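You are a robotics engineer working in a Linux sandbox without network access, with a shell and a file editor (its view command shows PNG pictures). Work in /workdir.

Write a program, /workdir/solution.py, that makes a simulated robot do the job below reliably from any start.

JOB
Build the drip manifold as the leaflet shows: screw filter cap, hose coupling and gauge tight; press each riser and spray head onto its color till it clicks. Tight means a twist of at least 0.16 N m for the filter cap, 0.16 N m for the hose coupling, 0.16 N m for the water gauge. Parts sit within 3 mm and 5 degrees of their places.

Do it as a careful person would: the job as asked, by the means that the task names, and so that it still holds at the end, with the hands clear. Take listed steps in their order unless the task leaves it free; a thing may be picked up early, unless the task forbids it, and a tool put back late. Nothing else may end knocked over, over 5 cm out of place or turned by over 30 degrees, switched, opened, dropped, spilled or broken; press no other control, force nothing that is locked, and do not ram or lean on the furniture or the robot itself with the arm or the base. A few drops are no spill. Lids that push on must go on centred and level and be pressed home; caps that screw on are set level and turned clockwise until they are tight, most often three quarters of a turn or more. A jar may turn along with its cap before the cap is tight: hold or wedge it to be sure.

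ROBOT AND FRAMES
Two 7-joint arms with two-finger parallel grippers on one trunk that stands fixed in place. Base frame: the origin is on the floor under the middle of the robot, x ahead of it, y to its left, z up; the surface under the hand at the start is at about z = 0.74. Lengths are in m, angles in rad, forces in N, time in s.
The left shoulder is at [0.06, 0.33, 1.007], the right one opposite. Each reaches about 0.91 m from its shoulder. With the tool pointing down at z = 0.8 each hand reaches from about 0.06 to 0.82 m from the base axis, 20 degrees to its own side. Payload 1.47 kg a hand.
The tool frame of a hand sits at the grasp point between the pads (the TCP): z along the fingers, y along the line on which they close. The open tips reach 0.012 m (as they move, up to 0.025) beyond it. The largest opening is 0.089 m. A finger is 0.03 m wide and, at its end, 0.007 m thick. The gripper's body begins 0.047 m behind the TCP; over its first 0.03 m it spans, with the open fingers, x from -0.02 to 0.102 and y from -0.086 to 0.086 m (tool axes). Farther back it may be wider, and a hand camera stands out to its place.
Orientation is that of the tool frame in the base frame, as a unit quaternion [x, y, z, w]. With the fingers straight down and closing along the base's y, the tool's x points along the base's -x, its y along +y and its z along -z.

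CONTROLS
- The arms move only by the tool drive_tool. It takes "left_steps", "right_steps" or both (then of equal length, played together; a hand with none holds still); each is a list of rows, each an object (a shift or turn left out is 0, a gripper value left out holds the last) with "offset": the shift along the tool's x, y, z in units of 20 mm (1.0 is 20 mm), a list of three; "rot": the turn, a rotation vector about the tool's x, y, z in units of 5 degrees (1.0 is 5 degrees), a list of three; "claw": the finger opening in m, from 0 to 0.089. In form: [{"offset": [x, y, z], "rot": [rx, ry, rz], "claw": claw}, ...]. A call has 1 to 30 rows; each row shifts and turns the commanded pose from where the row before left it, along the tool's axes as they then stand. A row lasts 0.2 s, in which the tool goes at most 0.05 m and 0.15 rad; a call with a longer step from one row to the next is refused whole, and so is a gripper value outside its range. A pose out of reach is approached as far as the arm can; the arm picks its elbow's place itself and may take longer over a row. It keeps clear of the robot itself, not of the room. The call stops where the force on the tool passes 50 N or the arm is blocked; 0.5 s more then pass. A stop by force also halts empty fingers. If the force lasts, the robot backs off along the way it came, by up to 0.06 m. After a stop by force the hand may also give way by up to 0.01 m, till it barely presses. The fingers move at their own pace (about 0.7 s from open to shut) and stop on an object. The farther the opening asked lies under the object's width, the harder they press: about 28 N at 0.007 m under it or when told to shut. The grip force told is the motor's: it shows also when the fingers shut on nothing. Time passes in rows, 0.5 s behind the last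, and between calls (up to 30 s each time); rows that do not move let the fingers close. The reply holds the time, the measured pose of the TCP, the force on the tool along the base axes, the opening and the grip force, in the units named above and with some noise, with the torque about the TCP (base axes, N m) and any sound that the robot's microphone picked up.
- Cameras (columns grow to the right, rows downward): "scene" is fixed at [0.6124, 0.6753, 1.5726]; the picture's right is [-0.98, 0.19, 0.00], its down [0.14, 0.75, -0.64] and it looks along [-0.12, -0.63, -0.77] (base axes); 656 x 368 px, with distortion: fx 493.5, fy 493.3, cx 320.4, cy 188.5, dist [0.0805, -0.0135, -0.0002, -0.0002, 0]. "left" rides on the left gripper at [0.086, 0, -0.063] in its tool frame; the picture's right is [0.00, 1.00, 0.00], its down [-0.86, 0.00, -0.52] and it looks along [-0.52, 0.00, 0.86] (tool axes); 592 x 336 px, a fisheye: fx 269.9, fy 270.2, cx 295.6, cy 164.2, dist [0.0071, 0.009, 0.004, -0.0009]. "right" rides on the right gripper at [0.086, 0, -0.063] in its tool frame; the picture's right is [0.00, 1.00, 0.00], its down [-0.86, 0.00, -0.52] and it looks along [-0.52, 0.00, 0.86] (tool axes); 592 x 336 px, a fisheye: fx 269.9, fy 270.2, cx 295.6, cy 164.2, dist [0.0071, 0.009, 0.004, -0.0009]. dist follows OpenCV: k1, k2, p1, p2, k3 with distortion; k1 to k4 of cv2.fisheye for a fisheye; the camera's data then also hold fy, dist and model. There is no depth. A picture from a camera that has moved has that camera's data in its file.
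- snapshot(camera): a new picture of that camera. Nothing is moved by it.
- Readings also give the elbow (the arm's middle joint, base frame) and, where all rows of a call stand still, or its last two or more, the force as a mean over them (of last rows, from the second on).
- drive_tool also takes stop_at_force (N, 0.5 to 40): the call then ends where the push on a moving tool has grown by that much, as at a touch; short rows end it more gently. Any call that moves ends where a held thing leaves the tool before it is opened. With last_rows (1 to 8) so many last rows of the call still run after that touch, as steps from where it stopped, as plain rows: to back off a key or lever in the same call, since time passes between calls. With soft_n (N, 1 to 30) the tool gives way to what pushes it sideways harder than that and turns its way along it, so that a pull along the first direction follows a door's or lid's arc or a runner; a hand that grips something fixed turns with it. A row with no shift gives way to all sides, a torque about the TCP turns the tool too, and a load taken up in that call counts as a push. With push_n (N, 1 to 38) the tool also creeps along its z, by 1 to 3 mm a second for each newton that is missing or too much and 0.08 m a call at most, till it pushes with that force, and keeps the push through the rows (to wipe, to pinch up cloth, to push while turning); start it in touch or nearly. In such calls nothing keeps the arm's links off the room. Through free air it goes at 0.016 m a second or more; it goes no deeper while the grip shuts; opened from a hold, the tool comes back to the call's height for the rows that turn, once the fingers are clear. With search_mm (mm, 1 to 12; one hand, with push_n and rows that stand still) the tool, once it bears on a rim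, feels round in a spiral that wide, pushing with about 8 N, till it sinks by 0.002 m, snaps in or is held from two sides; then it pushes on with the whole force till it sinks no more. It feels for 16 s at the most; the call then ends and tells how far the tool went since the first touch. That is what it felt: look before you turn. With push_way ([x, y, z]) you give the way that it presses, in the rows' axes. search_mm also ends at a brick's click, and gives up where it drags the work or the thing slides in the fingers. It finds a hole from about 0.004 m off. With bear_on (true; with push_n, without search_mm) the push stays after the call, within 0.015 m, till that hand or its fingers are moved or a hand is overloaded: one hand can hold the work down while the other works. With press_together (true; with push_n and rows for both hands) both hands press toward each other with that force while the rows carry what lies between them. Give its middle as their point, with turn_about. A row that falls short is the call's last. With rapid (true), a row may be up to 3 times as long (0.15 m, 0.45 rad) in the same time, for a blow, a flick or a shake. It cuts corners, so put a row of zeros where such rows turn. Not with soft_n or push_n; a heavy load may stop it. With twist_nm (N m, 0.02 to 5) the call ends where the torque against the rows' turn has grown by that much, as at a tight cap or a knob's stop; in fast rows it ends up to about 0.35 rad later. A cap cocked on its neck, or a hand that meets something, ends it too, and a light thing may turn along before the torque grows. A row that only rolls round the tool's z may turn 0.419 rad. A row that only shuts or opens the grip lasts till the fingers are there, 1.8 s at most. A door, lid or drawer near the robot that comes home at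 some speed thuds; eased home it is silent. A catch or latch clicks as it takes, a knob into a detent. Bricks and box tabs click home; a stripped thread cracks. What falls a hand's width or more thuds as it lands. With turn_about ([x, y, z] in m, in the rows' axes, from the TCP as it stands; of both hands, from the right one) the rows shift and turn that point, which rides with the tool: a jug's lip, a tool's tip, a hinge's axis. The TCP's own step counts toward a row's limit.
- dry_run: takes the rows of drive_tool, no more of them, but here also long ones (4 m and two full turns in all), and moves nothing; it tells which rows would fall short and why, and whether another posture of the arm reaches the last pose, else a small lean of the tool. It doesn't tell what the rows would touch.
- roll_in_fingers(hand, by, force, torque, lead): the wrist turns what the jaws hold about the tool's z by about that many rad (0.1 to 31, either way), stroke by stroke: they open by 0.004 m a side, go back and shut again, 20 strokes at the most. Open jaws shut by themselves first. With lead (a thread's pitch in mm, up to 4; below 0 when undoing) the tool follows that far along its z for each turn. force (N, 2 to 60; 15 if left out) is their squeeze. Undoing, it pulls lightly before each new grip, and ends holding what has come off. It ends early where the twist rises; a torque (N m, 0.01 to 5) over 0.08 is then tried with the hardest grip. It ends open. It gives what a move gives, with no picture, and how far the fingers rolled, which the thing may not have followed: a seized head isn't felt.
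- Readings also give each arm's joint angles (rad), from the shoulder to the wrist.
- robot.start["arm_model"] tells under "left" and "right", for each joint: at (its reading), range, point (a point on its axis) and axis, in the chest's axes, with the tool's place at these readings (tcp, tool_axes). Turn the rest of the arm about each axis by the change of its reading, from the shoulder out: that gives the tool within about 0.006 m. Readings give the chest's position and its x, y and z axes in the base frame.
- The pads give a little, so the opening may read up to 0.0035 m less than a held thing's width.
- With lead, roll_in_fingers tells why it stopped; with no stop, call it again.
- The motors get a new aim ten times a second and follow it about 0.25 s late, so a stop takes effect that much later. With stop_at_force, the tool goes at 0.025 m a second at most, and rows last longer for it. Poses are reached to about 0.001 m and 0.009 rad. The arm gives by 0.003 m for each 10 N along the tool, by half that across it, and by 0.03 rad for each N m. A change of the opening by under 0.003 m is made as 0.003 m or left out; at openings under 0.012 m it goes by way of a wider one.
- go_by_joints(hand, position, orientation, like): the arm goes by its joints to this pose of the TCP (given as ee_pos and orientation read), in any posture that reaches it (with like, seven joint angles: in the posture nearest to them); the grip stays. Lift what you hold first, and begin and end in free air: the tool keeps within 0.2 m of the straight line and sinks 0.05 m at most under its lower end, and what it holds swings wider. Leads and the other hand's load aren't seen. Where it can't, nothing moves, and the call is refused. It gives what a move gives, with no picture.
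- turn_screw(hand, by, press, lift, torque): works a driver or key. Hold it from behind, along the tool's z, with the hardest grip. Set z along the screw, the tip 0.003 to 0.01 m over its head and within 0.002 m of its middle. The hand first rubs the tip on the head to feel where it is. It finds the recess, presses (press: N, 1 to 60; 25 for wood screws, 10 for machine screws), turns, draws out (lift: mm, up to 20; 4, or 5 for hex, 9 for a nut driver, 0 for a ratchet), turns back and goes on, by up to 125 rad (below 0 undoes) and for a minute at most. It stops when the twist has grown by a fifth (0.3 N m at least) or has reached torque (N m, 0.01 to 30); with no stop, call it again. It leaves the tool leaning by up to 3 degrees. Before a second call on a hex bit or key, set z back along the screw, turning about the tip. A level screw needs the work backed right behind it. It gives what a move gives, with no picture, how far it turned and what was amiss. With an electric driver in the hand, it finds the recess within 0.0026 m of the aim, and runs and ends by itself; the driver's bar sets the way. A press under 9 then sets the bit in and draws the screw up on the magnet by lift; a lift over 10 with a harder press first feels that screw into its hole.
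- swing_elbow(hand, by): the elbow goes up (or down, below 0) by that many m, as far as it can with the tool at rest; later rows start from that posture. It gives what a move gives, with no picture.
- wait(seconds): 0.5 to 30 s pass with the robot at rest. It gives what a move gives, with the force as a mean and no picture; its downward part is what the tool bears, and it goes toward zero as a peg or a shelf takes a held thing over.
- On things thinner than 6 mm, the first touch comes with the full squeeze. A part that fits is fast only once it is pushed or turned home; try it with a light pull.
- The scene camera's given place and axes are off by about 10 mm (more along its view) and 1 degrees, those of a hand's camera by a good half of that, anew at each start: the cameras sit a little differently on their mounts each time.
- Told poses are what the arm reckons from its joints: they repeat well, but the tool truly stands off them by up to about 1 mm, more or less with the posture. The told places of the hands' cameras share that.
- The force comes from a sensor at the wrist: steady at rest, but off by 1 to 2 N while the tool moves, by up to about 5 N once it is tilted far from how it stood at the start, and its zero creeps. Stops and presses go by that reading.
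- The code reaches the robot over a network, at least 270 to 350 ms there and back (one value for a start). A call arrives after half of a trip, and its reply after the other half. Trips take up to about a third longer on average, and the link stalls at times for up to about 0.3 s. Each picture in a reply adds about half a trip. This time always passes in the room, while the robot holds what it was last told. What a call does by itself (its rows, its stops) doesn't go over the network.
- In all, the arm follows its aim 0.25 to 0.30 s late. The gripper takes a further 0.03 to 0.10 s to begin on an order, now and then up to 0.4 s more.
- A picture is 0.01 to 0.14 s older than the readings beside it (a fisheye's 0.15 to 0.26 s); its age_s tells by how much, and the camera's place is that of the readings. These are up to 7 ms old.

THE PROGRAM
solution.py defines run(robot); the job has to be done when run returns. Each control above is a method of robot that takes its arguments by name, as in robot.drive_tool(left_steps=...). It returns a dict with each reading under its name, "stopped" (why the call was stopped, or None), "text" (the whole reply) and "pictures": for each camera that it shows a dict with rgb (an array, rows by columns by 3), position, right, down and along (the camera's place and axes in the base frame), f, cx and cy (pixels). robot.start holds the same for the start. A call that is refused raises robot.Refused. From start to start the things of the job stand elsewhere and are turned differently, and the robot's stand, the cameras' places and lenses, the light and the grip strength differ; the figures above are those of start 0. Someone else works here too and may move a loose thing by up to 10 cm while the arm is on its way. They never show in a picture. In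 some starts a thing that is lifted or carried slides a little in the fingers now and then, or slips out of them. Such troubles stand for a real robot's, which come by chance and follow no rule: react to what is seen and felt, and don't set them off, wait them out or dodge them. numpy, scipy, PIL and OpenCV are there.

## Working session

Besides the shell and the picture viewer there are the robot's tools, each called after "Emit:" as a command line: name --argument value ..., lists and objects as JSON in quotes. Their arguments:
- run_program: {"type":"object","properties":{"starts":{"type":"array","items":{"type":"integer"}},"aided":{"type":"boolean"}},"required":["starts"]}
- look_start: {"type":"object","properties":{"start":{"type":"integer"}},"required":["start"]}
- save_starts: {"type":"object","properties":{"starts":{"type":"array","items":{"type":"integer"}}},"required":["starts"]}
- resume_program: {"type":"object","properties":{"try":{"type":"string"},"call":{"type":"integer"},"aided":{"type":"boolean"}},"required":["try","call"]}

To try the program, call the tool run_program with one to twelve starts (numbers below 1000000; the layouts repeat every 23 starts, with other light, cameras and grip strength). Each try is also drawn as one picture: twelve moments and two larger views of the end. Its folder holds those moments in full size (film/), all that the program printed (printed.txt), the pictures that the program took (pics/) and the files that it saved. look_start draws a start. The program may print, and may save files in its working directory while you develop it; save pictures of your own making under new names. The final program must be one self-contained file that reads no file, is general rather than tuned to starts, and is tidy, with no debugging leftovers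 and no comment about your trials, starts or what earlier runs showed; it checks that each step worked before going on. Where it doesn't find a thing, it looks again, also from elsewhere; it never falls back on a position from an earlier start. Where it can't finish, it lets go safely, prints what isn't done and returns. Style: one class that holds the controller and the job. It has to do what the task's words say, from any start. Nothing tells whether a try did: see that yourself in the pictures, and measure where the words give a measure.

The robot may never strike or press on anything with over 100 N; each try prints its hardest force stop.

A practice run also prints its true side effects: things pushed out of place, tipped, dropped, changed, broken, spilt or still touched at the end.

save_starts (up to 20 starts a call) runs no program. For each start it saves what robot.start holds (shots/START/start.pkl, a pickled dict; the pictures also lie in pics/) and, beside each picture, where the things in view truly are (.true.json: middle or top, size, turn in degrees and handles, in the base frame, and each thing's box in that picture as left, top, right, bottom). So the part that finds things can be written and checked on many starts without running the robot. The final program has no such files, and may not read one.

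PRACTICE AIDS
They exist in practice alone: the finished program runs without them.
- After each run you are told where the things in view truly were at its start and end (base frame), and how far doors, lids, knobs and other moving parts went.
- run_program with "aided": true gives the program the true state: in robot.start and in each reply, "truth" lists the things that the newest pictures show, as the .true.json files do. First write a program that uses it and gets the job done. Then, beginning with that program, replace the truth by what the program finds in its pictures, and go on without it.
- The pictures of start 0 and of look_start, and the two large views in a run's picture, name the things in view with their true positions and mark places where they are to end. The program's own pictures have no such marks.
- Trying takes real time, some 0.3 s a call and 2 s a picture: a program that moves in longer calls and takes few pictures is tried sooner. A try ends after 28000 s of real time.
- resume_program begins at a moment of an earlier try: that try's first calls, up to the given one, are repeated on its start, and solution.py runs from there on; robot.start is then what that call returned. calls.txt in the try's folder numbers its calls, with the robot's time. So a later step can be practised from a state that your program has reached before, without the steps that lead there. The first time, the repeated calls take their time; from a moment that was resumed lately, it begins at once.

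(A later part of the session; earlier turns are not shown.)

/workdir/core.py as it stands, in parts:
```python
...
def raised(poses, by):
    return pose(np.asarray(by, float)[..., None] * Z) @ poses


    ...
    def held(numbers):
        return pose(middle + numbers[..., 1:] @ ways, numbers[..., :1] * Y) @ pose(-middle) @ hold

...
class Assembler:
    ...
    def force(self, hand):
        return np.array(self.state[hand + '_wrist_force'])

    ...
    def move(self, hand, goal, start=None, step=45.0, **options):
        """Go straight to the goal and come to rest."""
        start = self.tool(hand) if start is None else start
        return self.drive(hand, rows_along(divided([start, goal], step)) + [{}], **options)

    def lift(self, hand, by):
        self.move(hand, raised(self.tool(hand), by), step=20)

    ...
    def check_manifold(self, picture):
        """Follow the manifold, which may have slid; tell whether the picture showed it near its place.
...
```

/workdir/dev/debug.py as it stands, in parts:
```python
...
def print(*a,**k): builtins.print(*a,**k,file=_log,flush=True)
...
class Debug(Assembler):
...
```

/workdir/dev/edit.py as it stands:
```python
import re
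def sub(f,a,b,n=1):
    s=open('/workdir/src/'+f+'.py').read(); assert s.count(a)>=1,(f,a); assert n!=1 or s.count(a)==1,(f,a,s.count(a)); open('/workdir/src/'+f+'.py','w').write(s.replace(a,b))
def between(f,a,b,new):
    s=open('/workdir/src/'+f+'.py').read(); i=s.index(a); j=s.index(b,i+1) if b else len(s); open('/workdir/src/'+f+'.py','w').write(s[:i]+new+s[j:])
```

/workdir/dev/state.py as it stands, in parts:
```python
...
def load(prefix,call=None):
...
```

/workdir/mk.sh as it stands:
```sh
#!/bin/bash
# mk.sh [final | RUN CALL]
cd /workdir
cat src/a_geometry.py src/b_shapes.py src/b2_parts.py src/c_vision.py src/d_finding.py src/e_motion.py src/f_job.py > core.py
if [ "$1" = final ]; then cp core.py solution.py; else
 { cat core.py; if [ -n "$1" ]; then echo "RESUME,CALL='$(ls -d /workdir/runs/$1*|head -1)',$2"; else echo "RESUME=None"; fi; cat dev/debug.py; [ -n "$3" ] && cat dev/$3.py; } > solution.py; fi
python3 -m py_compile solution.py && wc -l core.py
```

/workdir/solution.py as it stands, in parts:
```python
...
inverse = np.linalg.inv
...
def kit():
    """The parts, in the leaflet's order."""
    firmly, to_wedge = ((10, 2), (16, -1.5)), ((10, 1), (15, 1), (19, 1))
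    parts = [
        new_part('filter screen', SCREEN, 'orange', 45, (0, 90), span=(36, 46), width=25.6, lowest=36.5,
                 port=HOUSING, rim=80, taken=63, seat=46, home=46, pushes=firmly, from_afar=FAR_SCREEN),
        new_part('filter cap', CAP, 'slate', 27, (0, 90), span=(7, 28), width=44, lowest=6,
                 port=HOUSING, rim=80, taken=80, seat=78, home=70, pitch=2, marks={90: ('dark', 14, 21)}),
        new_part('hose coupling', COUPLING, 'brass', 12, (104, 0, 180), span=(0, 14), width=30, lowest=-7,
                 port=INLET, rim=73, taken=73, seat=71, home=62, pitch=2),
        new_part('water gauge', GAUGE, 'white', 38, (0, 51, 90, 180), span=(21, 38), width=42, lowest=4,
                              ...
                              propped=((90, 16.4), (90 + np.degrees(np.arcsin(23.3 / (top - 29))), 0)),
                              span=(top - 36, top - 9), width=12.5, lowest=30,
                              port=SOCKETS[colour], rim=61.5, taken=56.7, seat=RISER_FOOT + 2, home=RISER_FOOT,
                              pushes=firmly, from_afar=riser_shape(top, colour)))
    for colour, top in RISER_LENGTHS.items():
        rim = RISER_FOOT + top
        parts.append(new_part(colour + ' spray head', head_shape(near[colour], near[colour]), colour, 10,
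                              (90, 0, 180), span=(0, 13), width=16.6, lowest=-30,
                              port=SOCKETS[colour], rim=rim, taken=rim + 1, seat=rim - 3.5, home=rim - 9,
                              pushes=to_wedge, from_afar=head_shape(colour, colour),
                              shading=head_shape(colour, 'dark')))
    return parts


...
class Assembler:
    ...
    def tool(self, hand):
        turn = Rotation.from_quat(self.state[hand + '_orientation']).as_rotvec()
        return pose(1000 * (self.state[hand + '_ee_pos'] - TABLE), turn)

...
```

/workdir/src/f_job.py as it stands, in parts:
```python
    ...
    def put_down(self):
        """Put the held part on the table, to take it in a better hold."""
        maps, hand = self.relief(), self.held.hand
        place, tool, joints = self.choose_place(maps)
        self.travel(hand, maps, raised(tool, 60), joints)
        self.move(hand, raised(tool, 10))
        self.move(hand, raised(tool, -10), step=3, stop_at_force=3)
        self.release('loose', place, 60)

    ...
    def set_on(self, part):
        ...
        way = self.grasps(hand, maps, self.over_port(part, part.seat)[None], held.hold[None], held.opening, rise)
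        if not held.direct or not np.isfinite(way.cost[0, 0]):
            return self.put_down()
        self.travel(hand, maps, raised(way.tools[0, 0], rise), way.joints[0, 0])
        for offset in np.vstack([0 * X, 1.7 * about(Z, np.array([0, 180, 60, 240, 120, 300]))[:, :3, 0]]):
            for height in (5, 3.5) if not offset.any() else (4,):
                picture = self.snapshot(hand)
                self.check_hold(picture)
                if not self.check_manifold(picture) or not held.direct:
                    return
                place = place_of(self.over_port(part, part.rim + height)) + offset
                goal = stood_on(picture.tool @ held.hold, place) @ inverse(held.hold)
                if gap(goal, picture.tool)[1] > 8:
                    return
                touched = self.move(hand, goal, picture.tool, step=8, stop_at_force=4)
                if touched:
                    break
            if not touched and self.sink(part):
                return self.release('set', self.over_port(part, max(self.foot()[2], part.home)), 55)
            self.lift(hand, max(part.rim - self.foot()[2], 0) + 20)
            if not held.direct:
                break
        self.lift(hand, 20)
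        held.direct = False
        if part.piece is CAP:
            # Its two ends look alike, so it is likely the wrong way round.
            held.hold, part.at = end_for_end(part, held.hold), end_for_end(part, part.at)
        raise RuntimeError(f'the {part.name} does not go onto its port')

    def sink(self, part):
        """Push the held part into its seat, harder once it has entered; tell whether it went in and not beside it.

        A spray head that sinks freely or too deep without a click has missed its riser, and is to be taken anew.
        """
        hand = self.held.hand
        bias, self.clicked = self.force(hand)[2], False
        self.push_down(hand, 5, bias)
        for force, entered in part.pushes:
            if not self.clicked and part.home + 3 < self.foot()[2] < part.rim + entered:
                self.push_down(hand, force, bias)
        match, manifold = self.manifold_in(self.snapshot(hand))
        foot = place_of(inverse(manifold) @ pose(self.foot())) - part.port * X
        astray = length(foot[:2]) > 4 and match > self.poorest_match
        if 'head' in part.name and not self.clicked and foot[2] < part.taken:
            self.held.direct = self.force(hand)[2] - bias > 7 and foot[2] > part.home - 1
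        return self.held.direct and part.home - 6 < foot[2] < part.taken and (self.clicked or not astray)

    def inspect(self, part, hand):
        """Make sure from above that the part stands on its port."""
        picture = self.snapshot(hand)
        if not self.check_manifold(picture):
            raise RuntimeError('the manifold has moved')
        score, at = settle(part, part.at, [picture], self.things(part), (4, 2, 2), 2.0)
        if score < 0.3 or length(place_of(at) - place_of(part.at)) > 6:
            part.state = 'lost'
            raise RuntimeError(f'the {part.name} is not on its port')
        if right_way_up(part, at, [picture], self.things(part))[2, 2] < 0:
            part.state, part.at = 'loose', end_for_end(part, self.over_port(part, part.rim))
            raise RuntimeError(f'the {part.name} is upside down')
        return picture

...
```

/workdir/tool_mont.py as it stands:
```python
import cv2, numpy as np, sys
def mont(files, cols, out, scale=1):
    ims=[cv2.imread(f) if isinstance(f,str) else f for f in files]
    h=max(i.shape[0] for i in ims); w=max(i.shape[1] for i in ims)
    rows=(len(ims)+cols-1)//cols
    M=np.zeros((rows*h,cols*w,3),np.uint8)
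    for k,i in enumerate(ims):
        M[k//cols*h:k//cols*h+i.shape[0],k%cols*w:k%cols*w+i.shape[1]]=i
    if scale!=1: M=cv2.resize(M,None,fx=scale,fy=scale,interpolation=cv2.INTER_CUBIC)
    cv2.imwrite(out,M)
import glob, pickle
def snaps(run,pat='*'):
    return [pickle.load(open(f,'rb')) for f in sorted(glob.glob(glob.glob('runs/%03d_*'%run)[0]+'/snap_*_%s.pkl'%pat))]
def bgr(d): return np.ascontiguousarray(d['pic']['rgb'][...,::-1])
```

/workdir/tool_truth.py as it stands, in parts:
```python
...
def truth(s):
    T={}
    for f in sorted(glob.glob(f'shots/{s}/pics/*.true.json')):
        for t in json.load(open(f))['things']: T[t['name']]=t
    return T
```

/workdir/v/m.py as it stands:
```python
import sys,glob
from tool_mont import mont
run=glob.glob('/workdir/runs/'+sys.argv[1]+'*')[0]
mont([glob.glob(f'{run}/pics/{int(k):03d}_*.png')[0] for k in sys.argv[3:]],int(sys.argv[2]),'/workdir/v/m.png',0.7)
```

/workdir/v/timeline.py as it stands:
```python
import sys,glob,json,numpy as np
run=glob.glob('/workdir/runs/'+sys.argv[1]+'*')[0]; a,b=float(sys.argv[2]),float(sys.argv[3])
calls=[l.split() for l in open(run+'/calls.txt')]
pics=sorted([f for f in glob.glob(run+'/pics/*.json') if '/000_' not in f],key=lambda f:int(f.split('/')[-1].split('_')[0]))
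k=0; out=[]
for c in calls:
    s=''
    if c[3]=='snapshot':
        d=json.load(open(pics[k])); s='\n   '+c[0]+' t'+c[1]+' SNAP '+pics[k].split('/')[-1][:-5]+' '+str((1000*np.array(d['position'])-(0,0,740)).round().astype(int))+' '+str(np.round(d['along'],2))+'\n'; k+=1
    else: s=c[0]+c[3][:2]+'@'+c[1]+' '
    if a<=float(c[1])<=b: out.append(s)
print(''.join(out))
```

View /workdir/v/m.png

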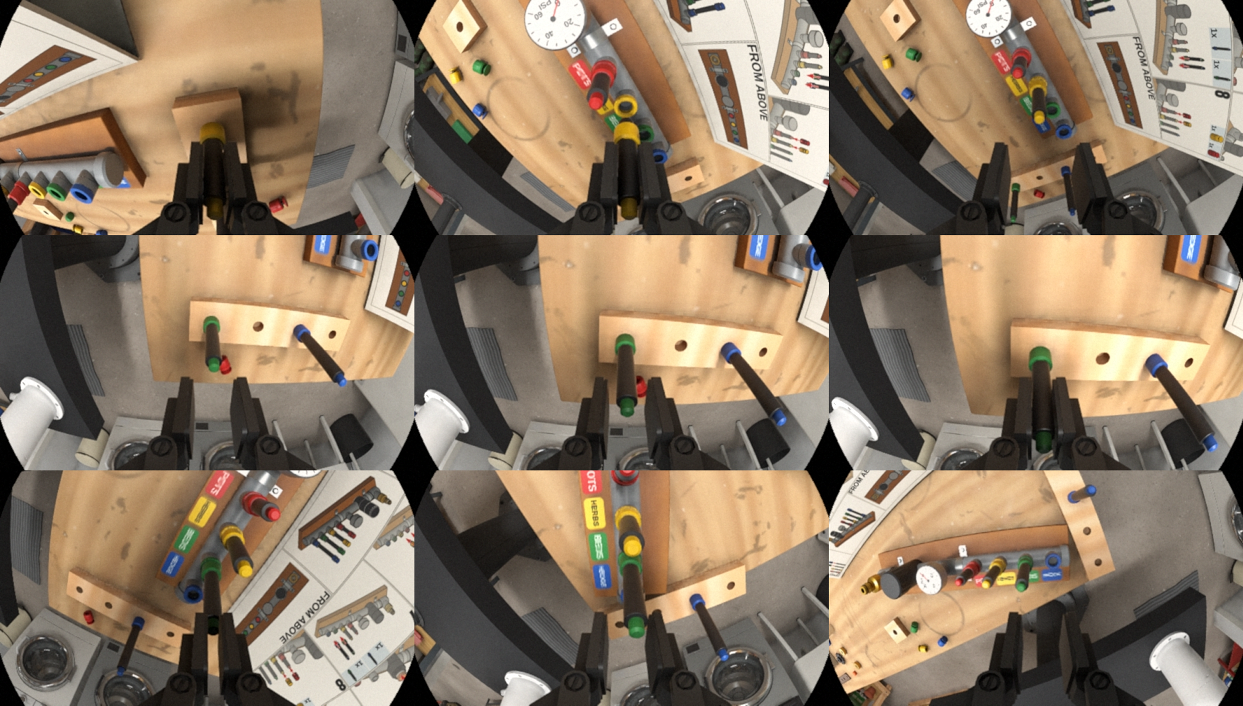

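```bash
cd /workdir; ./py v/timeline.py 058_start242 895 1010 | cut -c1-200
```

```text
497dr@896.5 498dr@897.0 499dr@901.7 500dr@903.0 
   501 t903.2 SNAP 551_right [626 -93 259] [ 0.    0.52 -0.86]
502dr@905.0 503dr@907.7 504dr@909.0 505dr@910.5 506dr@911.1 507dr@917.6 508dr@918.0 509dr@925.0 510dr@927.6 511dr@929.7 
   512 t930.0 SNAP 563_left [486 107 154] [ 0.2  -0.48 -0.86]
513dr@933.0 
   514 t933.3 SNAP 565_left [484 105 113] [ 0.22 -0.47 -0.86]
515dr@935.6 516dr@936.9 
   517 t937.1 SNAP 568_left [486 105  88] [ 0.22 -0.47 -0.85]
518dr@938.8 519dr@939.4 520dr@946.3 521dr@950.6 
   522 t951.0 SNAP 573_left [545 -43  75] [ 0.85 -0.    0.52]
523dr@953.1 
   524 t953.4 SNAP 575_left [545 -42  54] [ 0.85 -0.    0.52]
525dr@955.0 526dr@957.0 527dr@959.1 528dr@961.2 529dr@963.2 
   530 t963.5 SNAP 582_left [550 -44  44] [0.84 0.   0.54]
531dr@965.2 
   532 t965.5 SNAP 584_left [543 -42  52] [ 0.86 -0.    0.52]
533dr@966.4 534dr@973.3 535dr@975.5 
   536 t975.9 SNAP 588_left [681  88 338] [-0.25 -0.25 -0.94]
537dr@977.0 538dr@983.8 539dr@985.3 
   540 t985.6 SNAP 592_left [548 -65  74] [0.83 0.22 0.52]
541dr@986.4 542dr@992.3 
   543 t992.6 SNAP 595_left [705  33 335] [-0.36  0.   -0.93]
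544dr@993.7 545dr@1000.4 
   546 t1000.7 SNAP 598_left [544 -45  72] [0.85 0.01 0.52]
547dr@1001.6 548dr@1008.6 
```

```bash
cd /workdir && ./py v/m.py 058_start242 3 568 573 575 582 584 588 592 595 598
```

```text
(no output)
```

View /workdir/v/m.png

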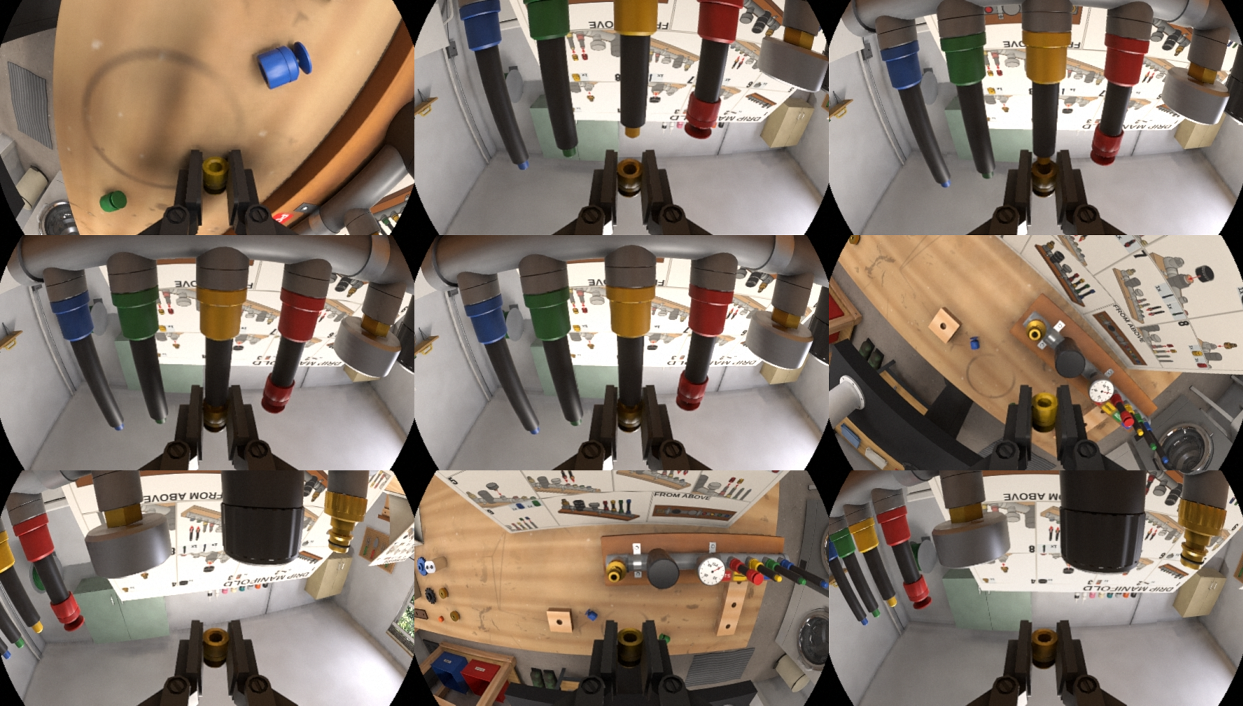

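```bash
cd /workdir; cp -r src src_ctx13; cat > /tmp/e.py <<'E'
exec(open('/workdir/dev/edit.py').read())
sub('f_job',"""                if not self.check_manifold(picture) or not held.direct:
                    return
""","""                if not held.direct:
                    return self.lift(hand, 45)
                if not self.check_manifold(picture):
                    return
""")
sub('f_job',"""            if not touched and self.sink(part):
""","""            bias = self.force(hand)[2]
            if not touched and (self.sink(part, bias) or self.sticks(hand, bias)):
""")
sub('f_job',"""    def sink(self, part):""","""    def sink(self, part, bias):""")
sub('f_job',"""        hand = self.held.hand
        bias, self.clicked = self.force(hand)[2], False
""","""        hand, self.clicked = self.held.hand, False
""")
sub('f_job',"""    def inspect(self, part, hand):""","""    def sticks(self, hand, bias):
        \"\"\"Raise the held part in small steps; if it holds against a light pull, lower it again and tell so.\"\"\"
        for _ in range(4):
            self.lift(hand, 3)
            if self.force(hand)[2] < bias - 2.5:
                self.lift(hand, -3)
                return True
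        return False

    def inspect(self, part, hand):""")
sub('f_job',"""        self.move(hand, raised(tool, 10))
        self.move(hand, raised(tool, -10), step=3, stop_at_force=3)
""","""        self.move(hand, raised(tool, 25))
        self.move(hand, raised(tool, -10), step=3, stop_at_force=3)
""")
E
./py /tmp/e.py; ./py v/timeline.py 058_start248 250 420 | grep -B1 SNAP | cut -c1-150 | head -60
```

```text
132dr@250.0 133dr@251.9 134dr@253.5 
   135 t253.9 SNAP 162_left [616 208 195] [ 0.4  -0.33 -0.86]
136dr@256.2 137dr@258.0 138dr@259.3 139dr@266.6 140dr@267.8 141dr@272.6 142dr@273.8 143dr@275.7 144dr@277.0 145dr@281.8 146dr@283.1 147dr@287.6 148dr@
   172 t341.2 SNAP 204_left [603 207 135] [ 0.36  0.61 -0.71]
173dr@344.2 
   174 t344.6 SNAP 206_left [601 208  92] [ 0.37  0.61 -0.7 ]
175dr@346.9 176dr@348.2 
   177 t348.6 SNAP 209_left [604 206  70] [ 0.35  0.61 -0.71]
178dr@350.2 179dr@350.8 180dr@356.5 
   181 t356.9 SNAP 214_left [664 292 191] [ 0.21 -0.83 -0.51]
182dr@359.0 
   183 t359.4 SNAP 216_left [662 294 172] [ 0.21 -0.83 -0.51]
184dr@360.9 185dr@363.1 
   186 t363.4 SNAP 219_left [662 294 165] [ 0.22 -0.83 -0.51]
187dr@365.2 
   188 t365.5 SNAP 221_left [662 294 184] [ 0.21 -0.83 -0.52]
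189dr@367.4 190dr@369.5 
   191 t369.9 SNAP 225_left [663 298 166] [ 0.22 -0.84 -0.5 ]
192dr@371.8 193dr@373.5 194dr@374.1 195dr@381.0 196dr@384.6 197dr@385.6 
   198 t386.0 SNAP 232_left [605 266 184] [ 0.45 -0.25 -0.86]
199dr@386.7 200dr@391.9 
   201 t392.2 SNAP 236_left [748 238 307] [-0.35 -0.09 -0.93]
202dr@394.5 203dr@398.2 204dr@399.6 
   205 t400.0 SNAP 240_left [707 358 157] [ 0.32 -0.46 -0.83]
206dr@402.9 
   207 t403.3 SNAP 242_left [707 359 117] [ 0.31 -0.47 -0.83]
208dr@405.7 209dr@407.7 
   210 t408.1 SNAP 245_left [706 358  93] [ 0.31 -0.46 -0.83]
```

```bash
cd /workdir && ./py v/m.py 058_start248 3 209 214 216 219 221 225 232 236 240; ./py v/timeline.py 058_start250 1030 1170 | cut -c1-150
```

```text
559dr@1032.7 560dr@1034.4 561dr@1034.9 562dr@1037.5 
   563 t1037.9 SNAP 616_right [ 735 -291  307] [-0.31  0.18 -0.93]
564dr@1044.7 565dr@1047.2 566dr@1048.5 567dr@1050.8 568dr@1054.8 569dr@1056.5 570dr@1057.0 571dr@1061.1 
   572 t1061.4 SNAP 625_right [ 698 -194  308] [-0.09 -0.34 -0.93]
573dr@1063.3 574dr@1070.2 575dr@1072.7 576dr@1074.2 
   577 t1074.5 SNAP 631_right [ 598 -318  135] [ 0.6   0.41 -0.68]
578dr@1077.5 
   579 t1077.8 SNAP 633_right [ 599 -320   94] [ 0.59  0.43 -0.68]
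580dr@1080.2 581dr@1081.4 
   582 t1081.8 SNAP 636_right [ 597 -318   70] [ 0.6   0.41 -0.68]
583dr@1083.5 584dr@1085.8 585dr@1092.7 586dr@1096.0 587dr@1097.4 588dr@1099.5 589dr@1100.8 590dr@1102.6 591dr@1103.3 592dr@1105.8 593dr@1107.0 
   594 t1107.3 SNAP 648_right [574 -98 163] [-0.22 -0.38 -0.9 ]
595dr@1110.4 
   596 t1110.7 SNAP 650_right [ 576 -102  122] [-0.23 -0.38 -0.9 ]
597dr@1113.0 598dr@1114.3 
   599 t1114.7 SNAP 653_right [ 577 -102   98] [-0.23 -0.38 -0.9 ]
600dr@1116.3 601dr@1116.8 602dr@1123.7 603dr@1124.8 
   604 t1125.2 SNAP 659_right [ 629 -305  272] [ 0.02  0.9  -0.44]
605dr@1127.4 
   606 t1127.7 SNAP 661_right [ 629 -305  252] [ 0.02  0.9  -0.44]
607dr@1129.3 608dr@1131.4 609dr@1133.5 610dr@1135.5 611dr@1137.6 
   612 t1138.0 SNAP 667_right [ 628 -308  240] [ 0.02  0.91 -0.41]
613dr@1139.9 614dr@1141.6 615dr@1142.1 616dr@1146.6 617dr@1147.8 
   618 t1148.2 SNAP 673_right [ 557 -173  305] [ 0.44 -0.26 -0.86]
619dr@1149.9 620dr@1152.5 621dr@1153.7 622dr@1155.0 623dr@1156.3 624dr@1157.6 625dr@1158.9 626dr@1160.1 627dr@1161.4 628dr@1162.8 629dr@1164.4 630dr@1
```

View /workdir/v/m.png

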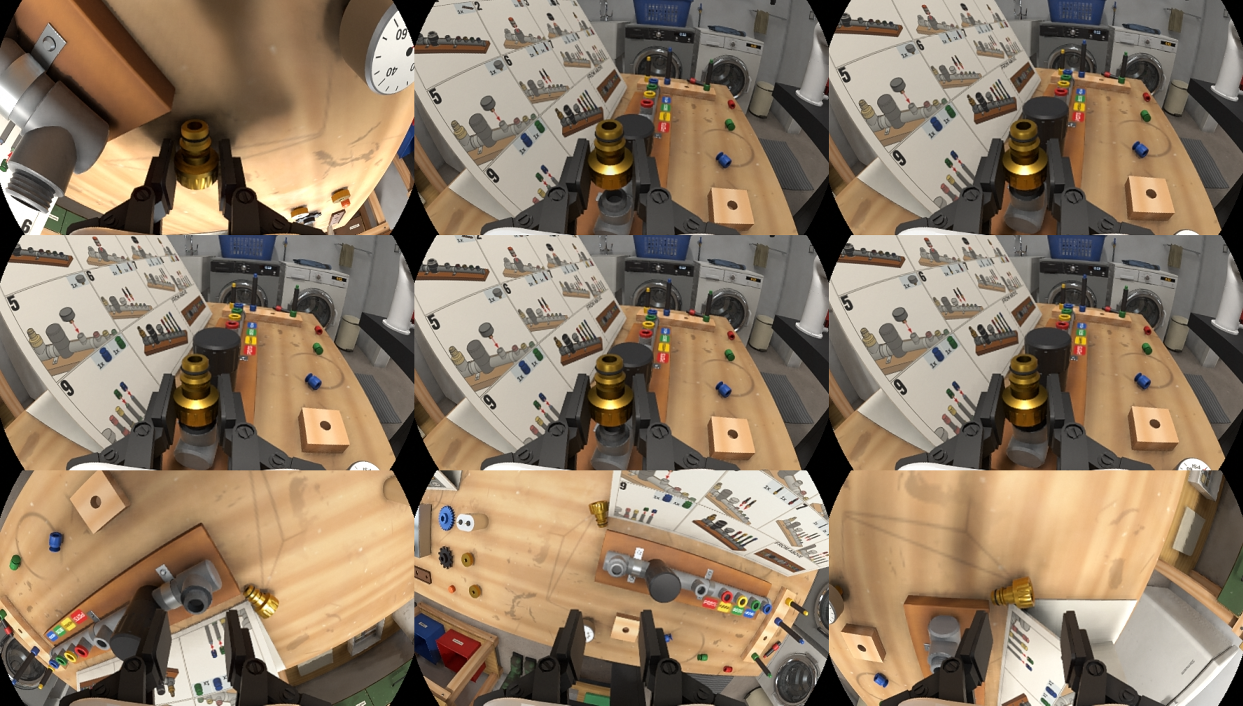

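```bash
cd /workdir && ./py v/timeline.py 058_start250 985 1033 | cut -c1-150; grep -h Setback runs/047*/printed.txt runs/052*/printed.txt runs/057*/printed.txt runs/058*/printed.txt | uniq | sed 's/red \|yellow \|green \|blue //' | sort | uniq -c | sort -rn; grep -l "blue spray head" runs/0{47,52,57,58}*/printed.txt | xargs grep -h -m2 "blue spray head"
```

```text
542dr@985.7 543dr@988.6 
   544 t988.9 SNAP 596_right [ 690 -250  307] [-0.31  0.18 -0.93]
545dr@996.2 546dr@996.6 547dr@999.9 548dr@1001.2 549dr@1003.7 550dr@1007.5 551dr@1009.2 552dr@1009.8 553dr@1013.8 
   554 t1014.2 SNAP 607_right [ 693 -189  307] [-0.1  -0.35 -0.93]
555dr@1020.1 556dr@1025.0 557dr@1026.3 558dr@1028.7 559dr@1032.7 
      5 Setback: the hose coupling slipped from the fingers.
      4 Setback: the riser is not where it was.
      3 Setback: the spray head is not where it was.
      3 Setback: the riser slipped from the fingers.
      3 Setback: the filter screen is not where it was.
      2 Setback: there is no room to grasp the spray head.
      2 Setback: the spray head is not on its port.
      2 Setback: the spray head does not go onto its port.
      2 Setback: the filter cap is not where it was.
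      1 Setback: the water gauge slipped from the fingers.
      1 Setback: the water gauge is not where it was.
      1 Setback: the spray head slipped from the fingers.
      1 Setback: the spray head is nowhere to be seen.
      1 Setback: the spray head has not clicked.
      1 Setback: the riser is nowhere to be seen.
      1 Setback: the riser does not go onto its port.
      1 Setback: the right hand did not arrive (None).
      1 Setback: the manifold is not where it was.
      1 Setback: the hose coupling is not where it was.
      1 Setback: the hose coupling is not on its port.
      1 Setback: the fingers missed the riser.
      1 Setback: the fingers met something beside the riser.
Setback: the blue spray head does not go onto its port.
Not done: red spray head, yellow spray head, green spray head, blue spray head.
Not done: green spray head, blue spray head.
Not done: red riser, yellow riser, green riser, blue riser, red spray head, yellow spray head, green spray head, blue spray head.
Setback: the blue spray head does not go onto its port.
Not done: yellow spray head, green spray head, blue spray head.
Setback: the blue spray head is not on its port.
Not done: green riser, blue riser, red spray head, yellow spray head, green spray head, blue spray head.
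```

```bash
cd /workdir && ./py v/timeline.py 058_start250 915 986 | grep SNAP | cut -c1-150
```

```text
   503 t915.4 SNAP 554_right [ 559 -158  235] [ 0.78 -0.23 -0.58]
   509 t926.2 SNAP 560_right [ 715 -202  290] [-0.5   0.14 -0.86]
   517 t941.5 SNAP 568_right [444 -64 153] [ 0.19 -0.49 -0.85]
   519 t944.9 SNAP 570_right [444 -65 114] [ 0.18 -0.48 -0.86]
   522 t949.0 SNAP 573_right [444 -64  89] [ 0.18 -0.48 -0.86]
   527 t962.0 SNAP 579_right [ 629 -297  106] [0.02 0.86 0.52]
   529 t964.5 SNAP 581_right [ 629 -297   86] [0.02 0.86 0.52]
   535 t974.8 SNAP 587_right [ 630 -298   78] [0.01 0.84 0.54]
   541 t984.9 SNAP 593_right [ 631 -302  305] [ 0.    0.52 -0.85]
```

```bash
cd /workdir && ./py v/m.py 058_start250 3 573 579 581 587 593 596; ./py v/timeline.py 058_start250 961 986 | cut -c1-150 | grep -v SNAP
```

```text
526dr@961.6 
528dr@964.2 
530dr@966.1 531dr@968.2 532dr@970.3 533dr@972.3 534dr@974.4 
536dr@976.8 537dr@978.4 538dr@979.0 539dr@983.2 540dr@984.5 
542dr@985.7 
```

View /workdir/v/m.png

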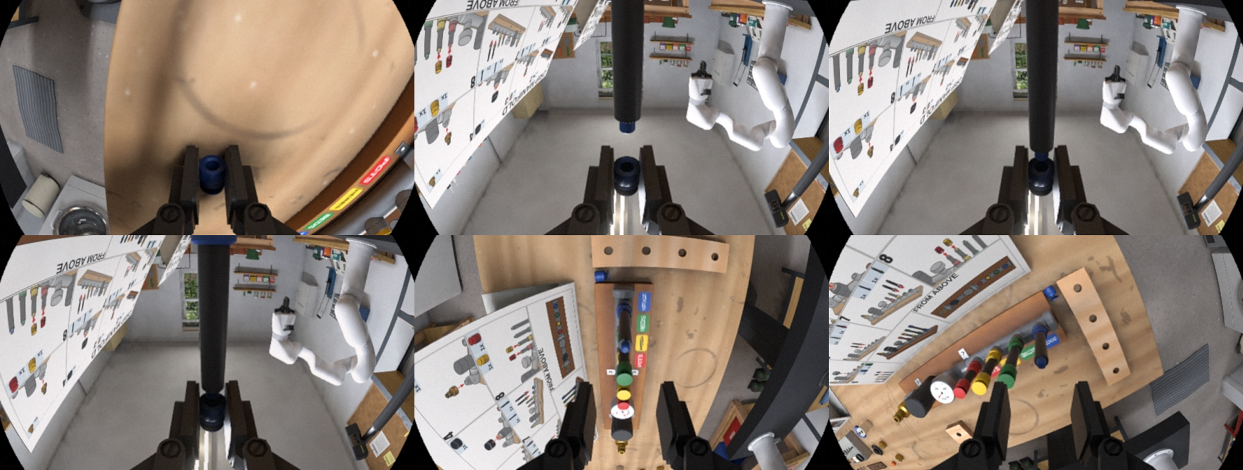

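```bash
cd /workdir; cat > v/aims.py <<'E'
import glob,json,numpy as np
from collections import defaultdict
from tool_truth import truth
T=defaultdict(list)
for run in sorted(glob.glob('/workdir/runs/0[45][278]_start2*')):
    if run.split('/')[-1][:3] not in('047','052','057','058'): continue
    s=int(run.split('start')[1]); tr=truth(s%23); m=tr['drip manifold'] if isinstance(tr,dict) else [t for t in tr if t['name']=='drip manifold'][0]
    y=np.radians(m['yaw']); ex=np.array([np.cos(y),np.sin(y),0]); ey=np.array([-np.sin(y),np.cos(y),0]); c=np.array(m['centre'])*(1,1,0)+(0,0,.74)
    pics=sorted([f for f in glob.glob(run+'/pics/*.json') if '/000_' not in f],key=lambda f:int(f.split('/')[-1].split('_')[0]))
    groups=[]
    for f in pics[14:]:
        d=json.load(open(f)); a=np.array(d['along']); dn=np.array(d['down']); p=np.array(d['position'])
        z=0.86*a-0.52*dn; x=-0.52*a-0.86*dn; tcp=1000*(p-0.086*x+0.063*z-c); q=np.array([tcp@ex,tcp@ey,tcp[2]])
        if z[2]>-0.8:
            tip=q+12*np.array([z@ex,z@ey,z[2]])
            port=min(dict(inlet=-150,cap=-85,gauge=-15,red=40,yellow=77,green=114,blue=151).items(),key=lambda kv:abs(kv[1]-tip[0]))
            if abs(tip[1])<35 and abs(tip[0]-port[1])<25 and q[2]>65:
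                key=(port[0]+('' if port[0]!='red' else 'H' if q[2]>108 and groups and any(g[0][0].startswith('red') for g in groups[:-1]) else ''),'end' if abs(z@ex)/np.hypot(*z[:2])>0.85 else 'side','below' if x[2]<0 else 'above')
                if groups and groups[-1][0]==key and groups[-1][2]: groups[-1][1]+=1
                else: groups.append([key,1,True])
                continue
        if groups: groups[-1][2]=False
    for k,n,_ in groups: T[k].append((n,s))
for k in sorted(T): print(k,len(T[k]),'retried:',[(s,n) for n,s in T[k] if n!=3])
E
./py v/aims.py; sed -n '/^def refit(/,/^def /p' src/d_finding.py
```

```text
('blue', 'end', 'above') 13 retried: []
('blue', 'end', 'below') 9 retried: []
('blue', 'side', 'above') 5 retried: []
('blue', 'side', 'below') 18 retried: [(205, 15), (230, 15)]
('gauge', 'side', 'above') 2 retried: []
('green', 'side', 'above') 7 retried: []
('green', 'side', 'below') 37 retried: []
('inlet', 'end', 'above') 34 retried: [(221, 5), (248, 5)]
('inlet', 'side', 'above') 11 retried: [(231, 5)]
('inlet', 'side', 'below') 3 retried: []
('red', 'side', 'above') 65 retried: [(201, 1), (202, 1), (207, 1), (212, 1), (215, 1), (217, 1), (219, 1), (221, 1), (230, 1), (234, 1), (235, 1), (238, 1), (239, 1), (241, 1), (253, 1), (242, 7), (242, 1), (242, 1), (245, 1), (252, 1)]
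('red', 'side', 'below') 24 retried: [(203, 1), (204, 1), (205, 1), (206, 1), (208, 1), (209, 1), (210, 1), (211, 1), (213, 1), (214, 1), (216, 1), (220, 1), (222, 1), (231, 1), (233, 1), (236, 1), (237, 1), (240, 1), (243, 1), (244, 1), (247, 1), (248, 1), (249, 1), (250, 1)]
('redH', 'side', 'above') 20 retried: [(201, 2), (202, 2), (207, 2), (212, 2), (215, 2), (217, 2), (219, 2), (221, 2), (230, 2), (234, 2), (235, 2), (238, 2), (241, 2), (253, 2), (242, 1), (245, 2), (252, 2)]
('redH', 'side', 'below') 26 retried: [(203, 2), (204, 2), (205, 2), (206, 2), (208, 2), (209, 2), (210, 2), (211, 2), (213, 2), (216, 2), (220, 2), (222, 2), (231, 2), (233, 2), (236, 2), (237, 2), (240, 2), (243, 2), (244, 2), (247, 2), (248, 2), (249, 2), (250, 2)]
('yellow', 'side', 'above') 13 retried: []
('yellow', 'side', 'below') 53 retried: [(253, 1), (242, 4), (242, 1), (242, 1), (242, 1), (242, 1), (242, 1), (242, 1), (242, 1), (242, 1), (242, 1), (242, 1), (242, 1), (242, 1), (242, 1), (242, 1), (242, 1), (242, 1), (242, 1), (242, 1), (242, 1)]
def refit(shape, at, pictures, in_the_way, turn=0.03):
    """The score and pose of a shape that stands on the table near this pose."""
    def placed(numbers):
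        return at @ pose(numbers[..., :3], numbers[..., 3:] * Z)

    numbers, score = align(shape, pictures, lambda n, picture: inverse(picture.camera) @ placed(n),
                           (4, 4, 0.03, turn), (8, 4, 2, 2), in_the_way)
    return score, placed(numbers)


def blocks(pictures, parts, in_the_way):
```

```bash
cd /workdir && for r in 047_start205 052_start230; do ./py v/timeline.py $r 850 1300 | grep SNAP | grep " 0.5[0-9]\]" | tail -21 | sed -n '1,9p;17,21p'| cut -c1-100; echo; done
```

```text
   511 t917.3 SNAP 564_right [501 -36 103] [ 0.85 -0.01  0.52]
   513 t919.6 SNAP 566_right [500 -36  86] [ 0.85 -0.01  0.52]
   516 t923.7 SNAP 569_right [498 -36  81] [ 0.85 -0.01  0.53]
   518 t925.6 SNAP 571_right [497 -37  99] [ 0.85 -0.01  0.52]
   521 t930.1 SNAP 574_right [502 -36  78] [ 0.85 -0.01  0.53]
   523 t932.0 SNAP 576_right [499 -36  96] [ 0.85 -0.01  0.52]
   526 t936.3 SNAP 579_right [498 -36  80] [ 0.84 -0.01  0.54]
   528 t938.1 SNAP 581_right [497 -36  97] [ 0.85 -0.01  0.53]
   531 t942.8 SNAP 584_right [499 -34  81] [ 0.85 -0.01  0.53]
   568 t1001.0 SNAP 623_right [499 -34  87] [ 0.86 -0.02  0.51]
   574 t1011.2 SNAP 629_right [503 -33  75] [ 0.84 -0.03  0.54]

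   713 t1294.6 SNAP 770_right [533 -46 105] [ 0.43 -0.74  0.52]
   715 t1297.2 SNAP 772_right [534 -47  86] [ 0.43 -0.74  0.52]
```

```bash
cd /workdir && ./py v/timeline.py 052_start230 1000 1500 | grep SNAP | tail -32 | cut -c1-100 | sed -n '1,32p' | awk '{print $4,$5,$6,$7,$8}' | tr '\n' ';'; ./py v/m.py 047_start205 3 564 566 569 574 621 629
```

```text
673_right [407 -43 146] [-0.54;675_right [406 -41 107] [-0.52;678_right [406 -41 83] [-0.53;683_right [564 -29 270] [;685_right [564 -26 250] [;690_right [563 -26 235] [;697_right [ 578 -174 290];705_right [ 489 -256 162];707_right [ 491 -256 123];710_right [ 490 -256 98];714_right [488 -97 113] [;716_right [487 -95 94] [;719_right [489 -94 86] [;721_right [486 -93 104] [;724_right [488 -92 87] [;726_right [486 -92 105] [;729_right [482 -93 90] [;731_right [482 -93 107] [;734_right [484 -92 90] [;737_right [483 -93 107] [;740_right [484 -94 89] [;742_right [483 -94 107] [;745_right [483 -91 90] [;747_right [482 -91 108] [;750_right [485 -95 89] [;761_right [390 36 154] [;763_right [387 37 114] [;766_right [387 38 89] [;770_right [533 -46 105] [;772_right [534 -47 86] [;778_right [536 -48 72] [;784_right [500 -73 305] [;Traceback (most recent call last):
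  File "/workdir/v/m.py", line 4, in <module>
    mont([glob.glob(f'{run}/pics/{int(k):03d}_*.png')[0] for k in sys.argv[3:]],int(sys.argv[2]),'/workdir/v/m.png',0.7)
          ~~~~~~~~~~~~~~~~~~~~~~~~~~~~~~~~~~~~~~~~~~~^^^
IndexError: list index out of range
```

View /workdir/v/m.png

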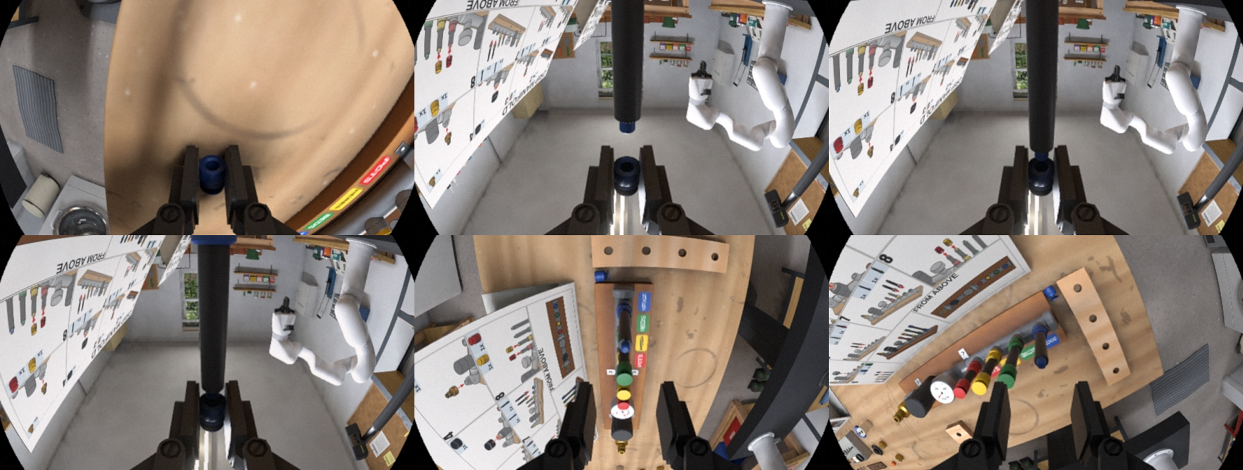

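```bash
cd /workdir && ./py - <<'E'
import glob
from tool_mont import mont
f=[glob.glob(f'runs/047_start205/pics/{k}_*.png')[0] for k in (566,574,629)]+[glob.glob(f'runs/052_start230/pics/{k}_*.png')[0] for k in (716,724,778)]
mont(f,3,'/workdir/v/m.png',0.7)
E
```

```text
(no output)
```

View /workdir/v/m.png

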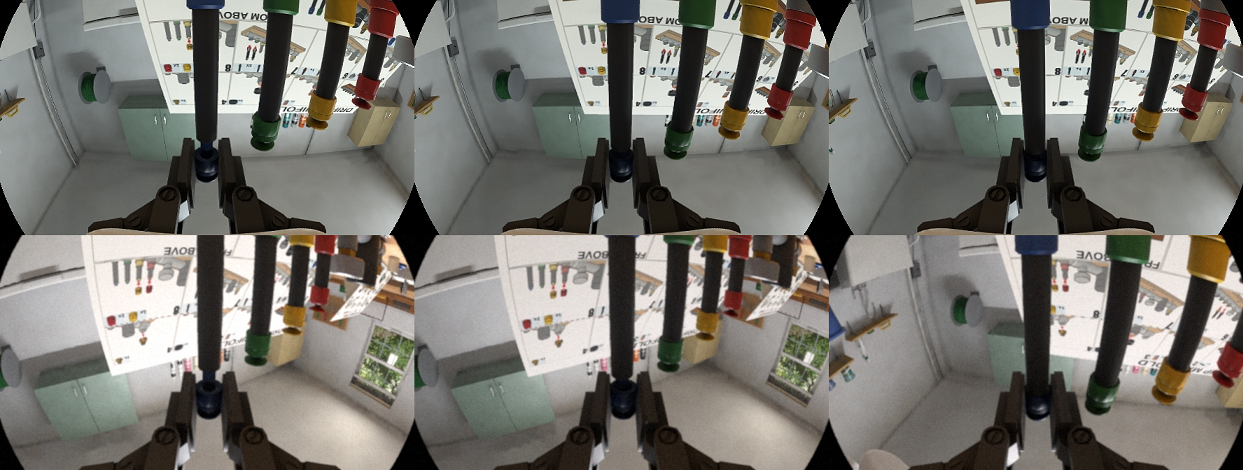

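```bash
cd /workdir && cat > v/astray.py <<'E'
import glob,re,numpy as np
from collections import defaultdict
num=lambda s:[float(x) for x in re.findall(r'-?\d+\.?\d*(?:e-?\d+)?',s)]
S=defaultdict(list)
for f in sorted(glob.glob('/workdir/runs/0[3-5]*/log.txt')):
    run=f.split('/')[-2]
    if int(run[:3])<30 or run[:3] in('055','056'): continue
    L=open(f).read().split('\n'); cur=None
    for i,l in enumerate(L):
        if l.startswith('=='): cur=l[3:].split(' held')[0] if ' held' in l else None
        elif cur and l.strip().startswith('foot') and 'push_n' not in L[i+1]:
            foot=num(l.split('tilt')[0]); F=num(L[i-1].split(' F ')[1].split(' T ')[0])[2]
            k=i
            while 'push_n' in L[k] or 'foot' in L[k]: k-=1
            b=num(L[k].split(' F ')[1].split(' T ')[0])[2] if ' F ' in L[k] else 0
            shift=num(L[i+2].split('at')[0]) if 'refit' in L[i+2] else None
            nxt=[m for m in L[i+1:i+40] if m.startswith(('==','Setback'))][:2]
            bad=any('Setback' in m for m in nxt); again=any('push_n' in m for m in L[i+3:i+8])
            S[re.sub('red |yellow |green |blue ','',cur)].append((run,cur,foot,F-b,shift,bad,again,nxt))
for k,v in S.items():
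    ok=[r for r in v if not r[5] and not r[6]]
    d=np.array([np.hypot(*r[2][:2]) for r in ok]); sh=np.array([np.hypot(*r[4][1:3]) for r in ok if r[4]])
    print(k,len(v),len(ok),'drift',np.percentile(d,[50,95,100]).round(1),'refit shift',np.percentile(sh,[50,95,100]).round(1),'z',np.percentile([r[2][2] for r in ok],[0,5,50,95,100]).round(1),'F',np.percentile([r[3] for r in ok],[0,5,50]).round(1))
    for r in [r for r in v if r[5] or r[6]][:7]: print('    ',r[0],r[1][:6],r[2],'F %.1f'%r[3],r[4] and r[4][:3],'again' if r[6] else [m[9:50] for m in r[7] if 'Setb' in m])
E
./py v/astray.py
```

```text
filter screen 55 52 drift [0.7 2.  2.9] refit shift [0.3 0.7 0.8] z [-34.8 -34.3 -33.6 -31.9 -31. ] F [-0.3 -0.1  3. ]
     041_start65 filter [0.87, 1.08, 6.54] F 4.9 [0.59, 0.09, 0.0] ['the filter screen does not go onto its po']
     041_start65 filter [-1.21, 0.33, 5.91] F 4.1 [0.6, 0.29, 0.1] ['the filter screen does not go onto its po']
     041_start65 filter [1.31, -0.2, 6.61] F 4.7 [0.59, 0.15, -0.26] ['the filter screen does not go onto its po']
filter cap 62 54 drift [0.8 2.  2.3] refit shift [0.6 2.4 3.1] z [-2.2 -2.1 -1.5  0.5  2.6] F [2.8 3.3 4.4]
     033_start26 filter [0.78, -1.07, 1.02] F 4.0 None again
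     033_start26 filter [-0.05, -0.07, 1.03] F 4.5 None again
     033_start26 filter [1.28, -1.87, 2.82] F 4.9 None again
     033_start26 filter [0.1, 0.53, 4.13] F 4.4 None again
     033_start26 filter [2.5, -0.51, 2.43] F 4.8 None again
     033_start26 filter [-0.86, -2.15, 1.63] F 5.1 None ['the filter cap does not go onto its port.']
     041_start65 filter [0.34, 0.33, -0.25] F 4.9 [0.31, 0.07, 0.4] ['the filter cap is not on its port.']
hose coupling 65 51 drift [0.7 1.7 4.9] refit shift [0.7 2.6 3.1] z [-3.5 -2.7 -1.7 -0.5 -0.2] F [-2.5  2.6  4.6]
     030_start41 hose c [0.55, 1.33, 0.66] F 4.3 None again
     033_start26 hose c [-2.24, 0.56, 0.88] F 3.9 None again
     033_start26 hose c [-2.35, 2.03, 1.04] F 4.8 None again
     033_start26 hose c [-2.34, -1.13, 1.17] F 4.3 None again
     033_start26 hose c [-2.79, 1.14, 1.09] F 4.3 None again
     033_start26 hose c [-1.44, -0.11, 1.7] F 3.7 None again
     033_start30 hose c [0.12, -0.1, -2.19] F 5.3 None ['the hose coupling is not on its port.']
water gauge 120 84 drift [0.9 2.6 3.1] refit shift [0.3 0.8 1.4] z [-4.5 -4.3 -3.6  0.2  1.2] F [-0.6  1.   4.1]
     030_start33 water  [-0.2, 0.5, -1.5] F 5.7 None again
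     030_start33 water  [-0.52, 2.8, 0.28] F 3.8 None again
     041_start65 water  [-1.11, 1.8, 1.04] F 4.2 [0.53, 0.16, -0.07] ['the water gauge does not go onto its port']
     041_start65 water  [1.52, -0.13, 1.41] F 4.7 [0.54, 0.28, -0.09] ['the water gauge does not go onto its port']
     041_start65 water  [-1.65, -0.13, 0.64] F 4.4 [0.54, 0.41, 0.02] ['the water gauge does not go onto its port']
     041_start65 water  [0.69, 1.29, 1.22] F 3.9 [0.55, -0.07, 0.0] ['the water gauge does not go onto its port']
     041_start65 water  [-1.87, 1.67, -0.14] F 4.8 [0.54, 0.38, 0.14] ['the water gauge does not go onto its port']
riser 240 225 drift [0.9 1.9 3.3] refit shift [0.3 1.1 2.2] z [-13.5 -11.4 -10.2  -2.1   3.1] F [-0.8 -0.2  8.4]
     033_start45 red ri [0.49, -6.48, -31.14] F 1.9 None ['the red riser is not on its port.']
     041_start73 blue r [0.38, -0.1, -9.75] F -0.3 [0.6, 0.35, 0.47] ['the blue riser is not on its port.']
     041_start76 green  [-2.25, 1.1, -20.6] F 11.0 [0.56, 0.15, 0.1] ['the green riser has not clicked.']
     041_start76 green  [-1.61, 1.25, -8.76] F -0.9 [0.56, 0.24, 0.07] ['the green riser has not clicked.']
     042_start66 blue r [-1.15, 0.9, -0.51] F 10.4 [0.57, -2.28, -0.85] ['the blue riser does not go onto its port.']
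     042_start66 blue r [0.76, -1.35, -0.38] F 10.3 [0.59, -0.14, 0.76] ['the blue riser does not go onto its port.']
     042_start66 blue r [-1.88, -0.76, -0.34] F 8.5 [0.62, 0.69, 0.64] ['the blue riser does not go onto its port.']
spray head 205 180 drift [1.1 2.4 3.6] refit shift [0.3 0.8 0.9] z [-11.3  -9.3  -5.3  -2.3  -1.4] F [ 4.5  8.6 17.8]
     030_start32 yellow [0.63, -0.18, -1.71] F 9.4 None again
     030_start32 yellow [-0.14, 2.24, -0.26] F 9.8 None again
     030_start32 green  [-0.48, -1.95, -3.93] F 8.3 None ['the green spray head is not on its port.']
     030_start32 green  [-0.4, 0.59, -2.71] F 4.5 None ['the green spray head is not on its port.']
     030_start33 green  [-0.36, 2.52, -0.96] F 10.0 None again
     030_start33 green  [-0.39, 1.88, -0.99] F 9.9 None again
     030_start33 green  [-0.52, 1.13, -1.01] F 10.4 None again
```

```bash
cd /workdir && cat > /tmp/e.py <<'E'
exec(open('/workdir/dev/edit.py').read())
sub('b2_parts',"((10, 1), (15, 1), (19, 1))","((10, 5), (15, 5), (19, 5))")
sub('b2_parts',"taken=rim + 1, seat=rim - 3.5","taken=rim - 1.5, seat=rim - 3.5")
E
./py /tmp/e.py; cat > dev/fake2.py <<'E'

_seen=set(); _sink=Debug.sink; _th=Debug.take_hold; _pk=Debug.pick; _st=Debug.sticks
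def _s(s,part,bias):
    r=_sink(s,part,bias)
    if part.name not in _seen: _seen.add(part.name); print('FAKE miss',r,'bias',bias); return False
    return r
def _t(s,way):
    by={'green riser':22,'blue riser':14}.get(way.part.name)
    if by and 'up'+way.part.name not in _seen:
        _seen.add('up'+way.part.name); s.lift(way.hand,by); way.fake=by
    _th(s,way)
def _p(s,part):
    _pk(s,part)
    by=s.held and getattr(s.held,'fake',0)
    if by: t=s.tool(s.held.hand); s.held.hold=inverse(t)@raised(t@s.held.hold,by); print('FAKE slide',by)
def _k(s,hand,bias):
    r=_st(s,hand,bias); print('STICKS',r,s.held.part.name); return r
Debug.sink=_s; Debug.take_hold=_t; Debug.pick=_p; Debug.sticks=_k
E
./mk.sh "" "" fake2
```

```text
1898 core.py
```

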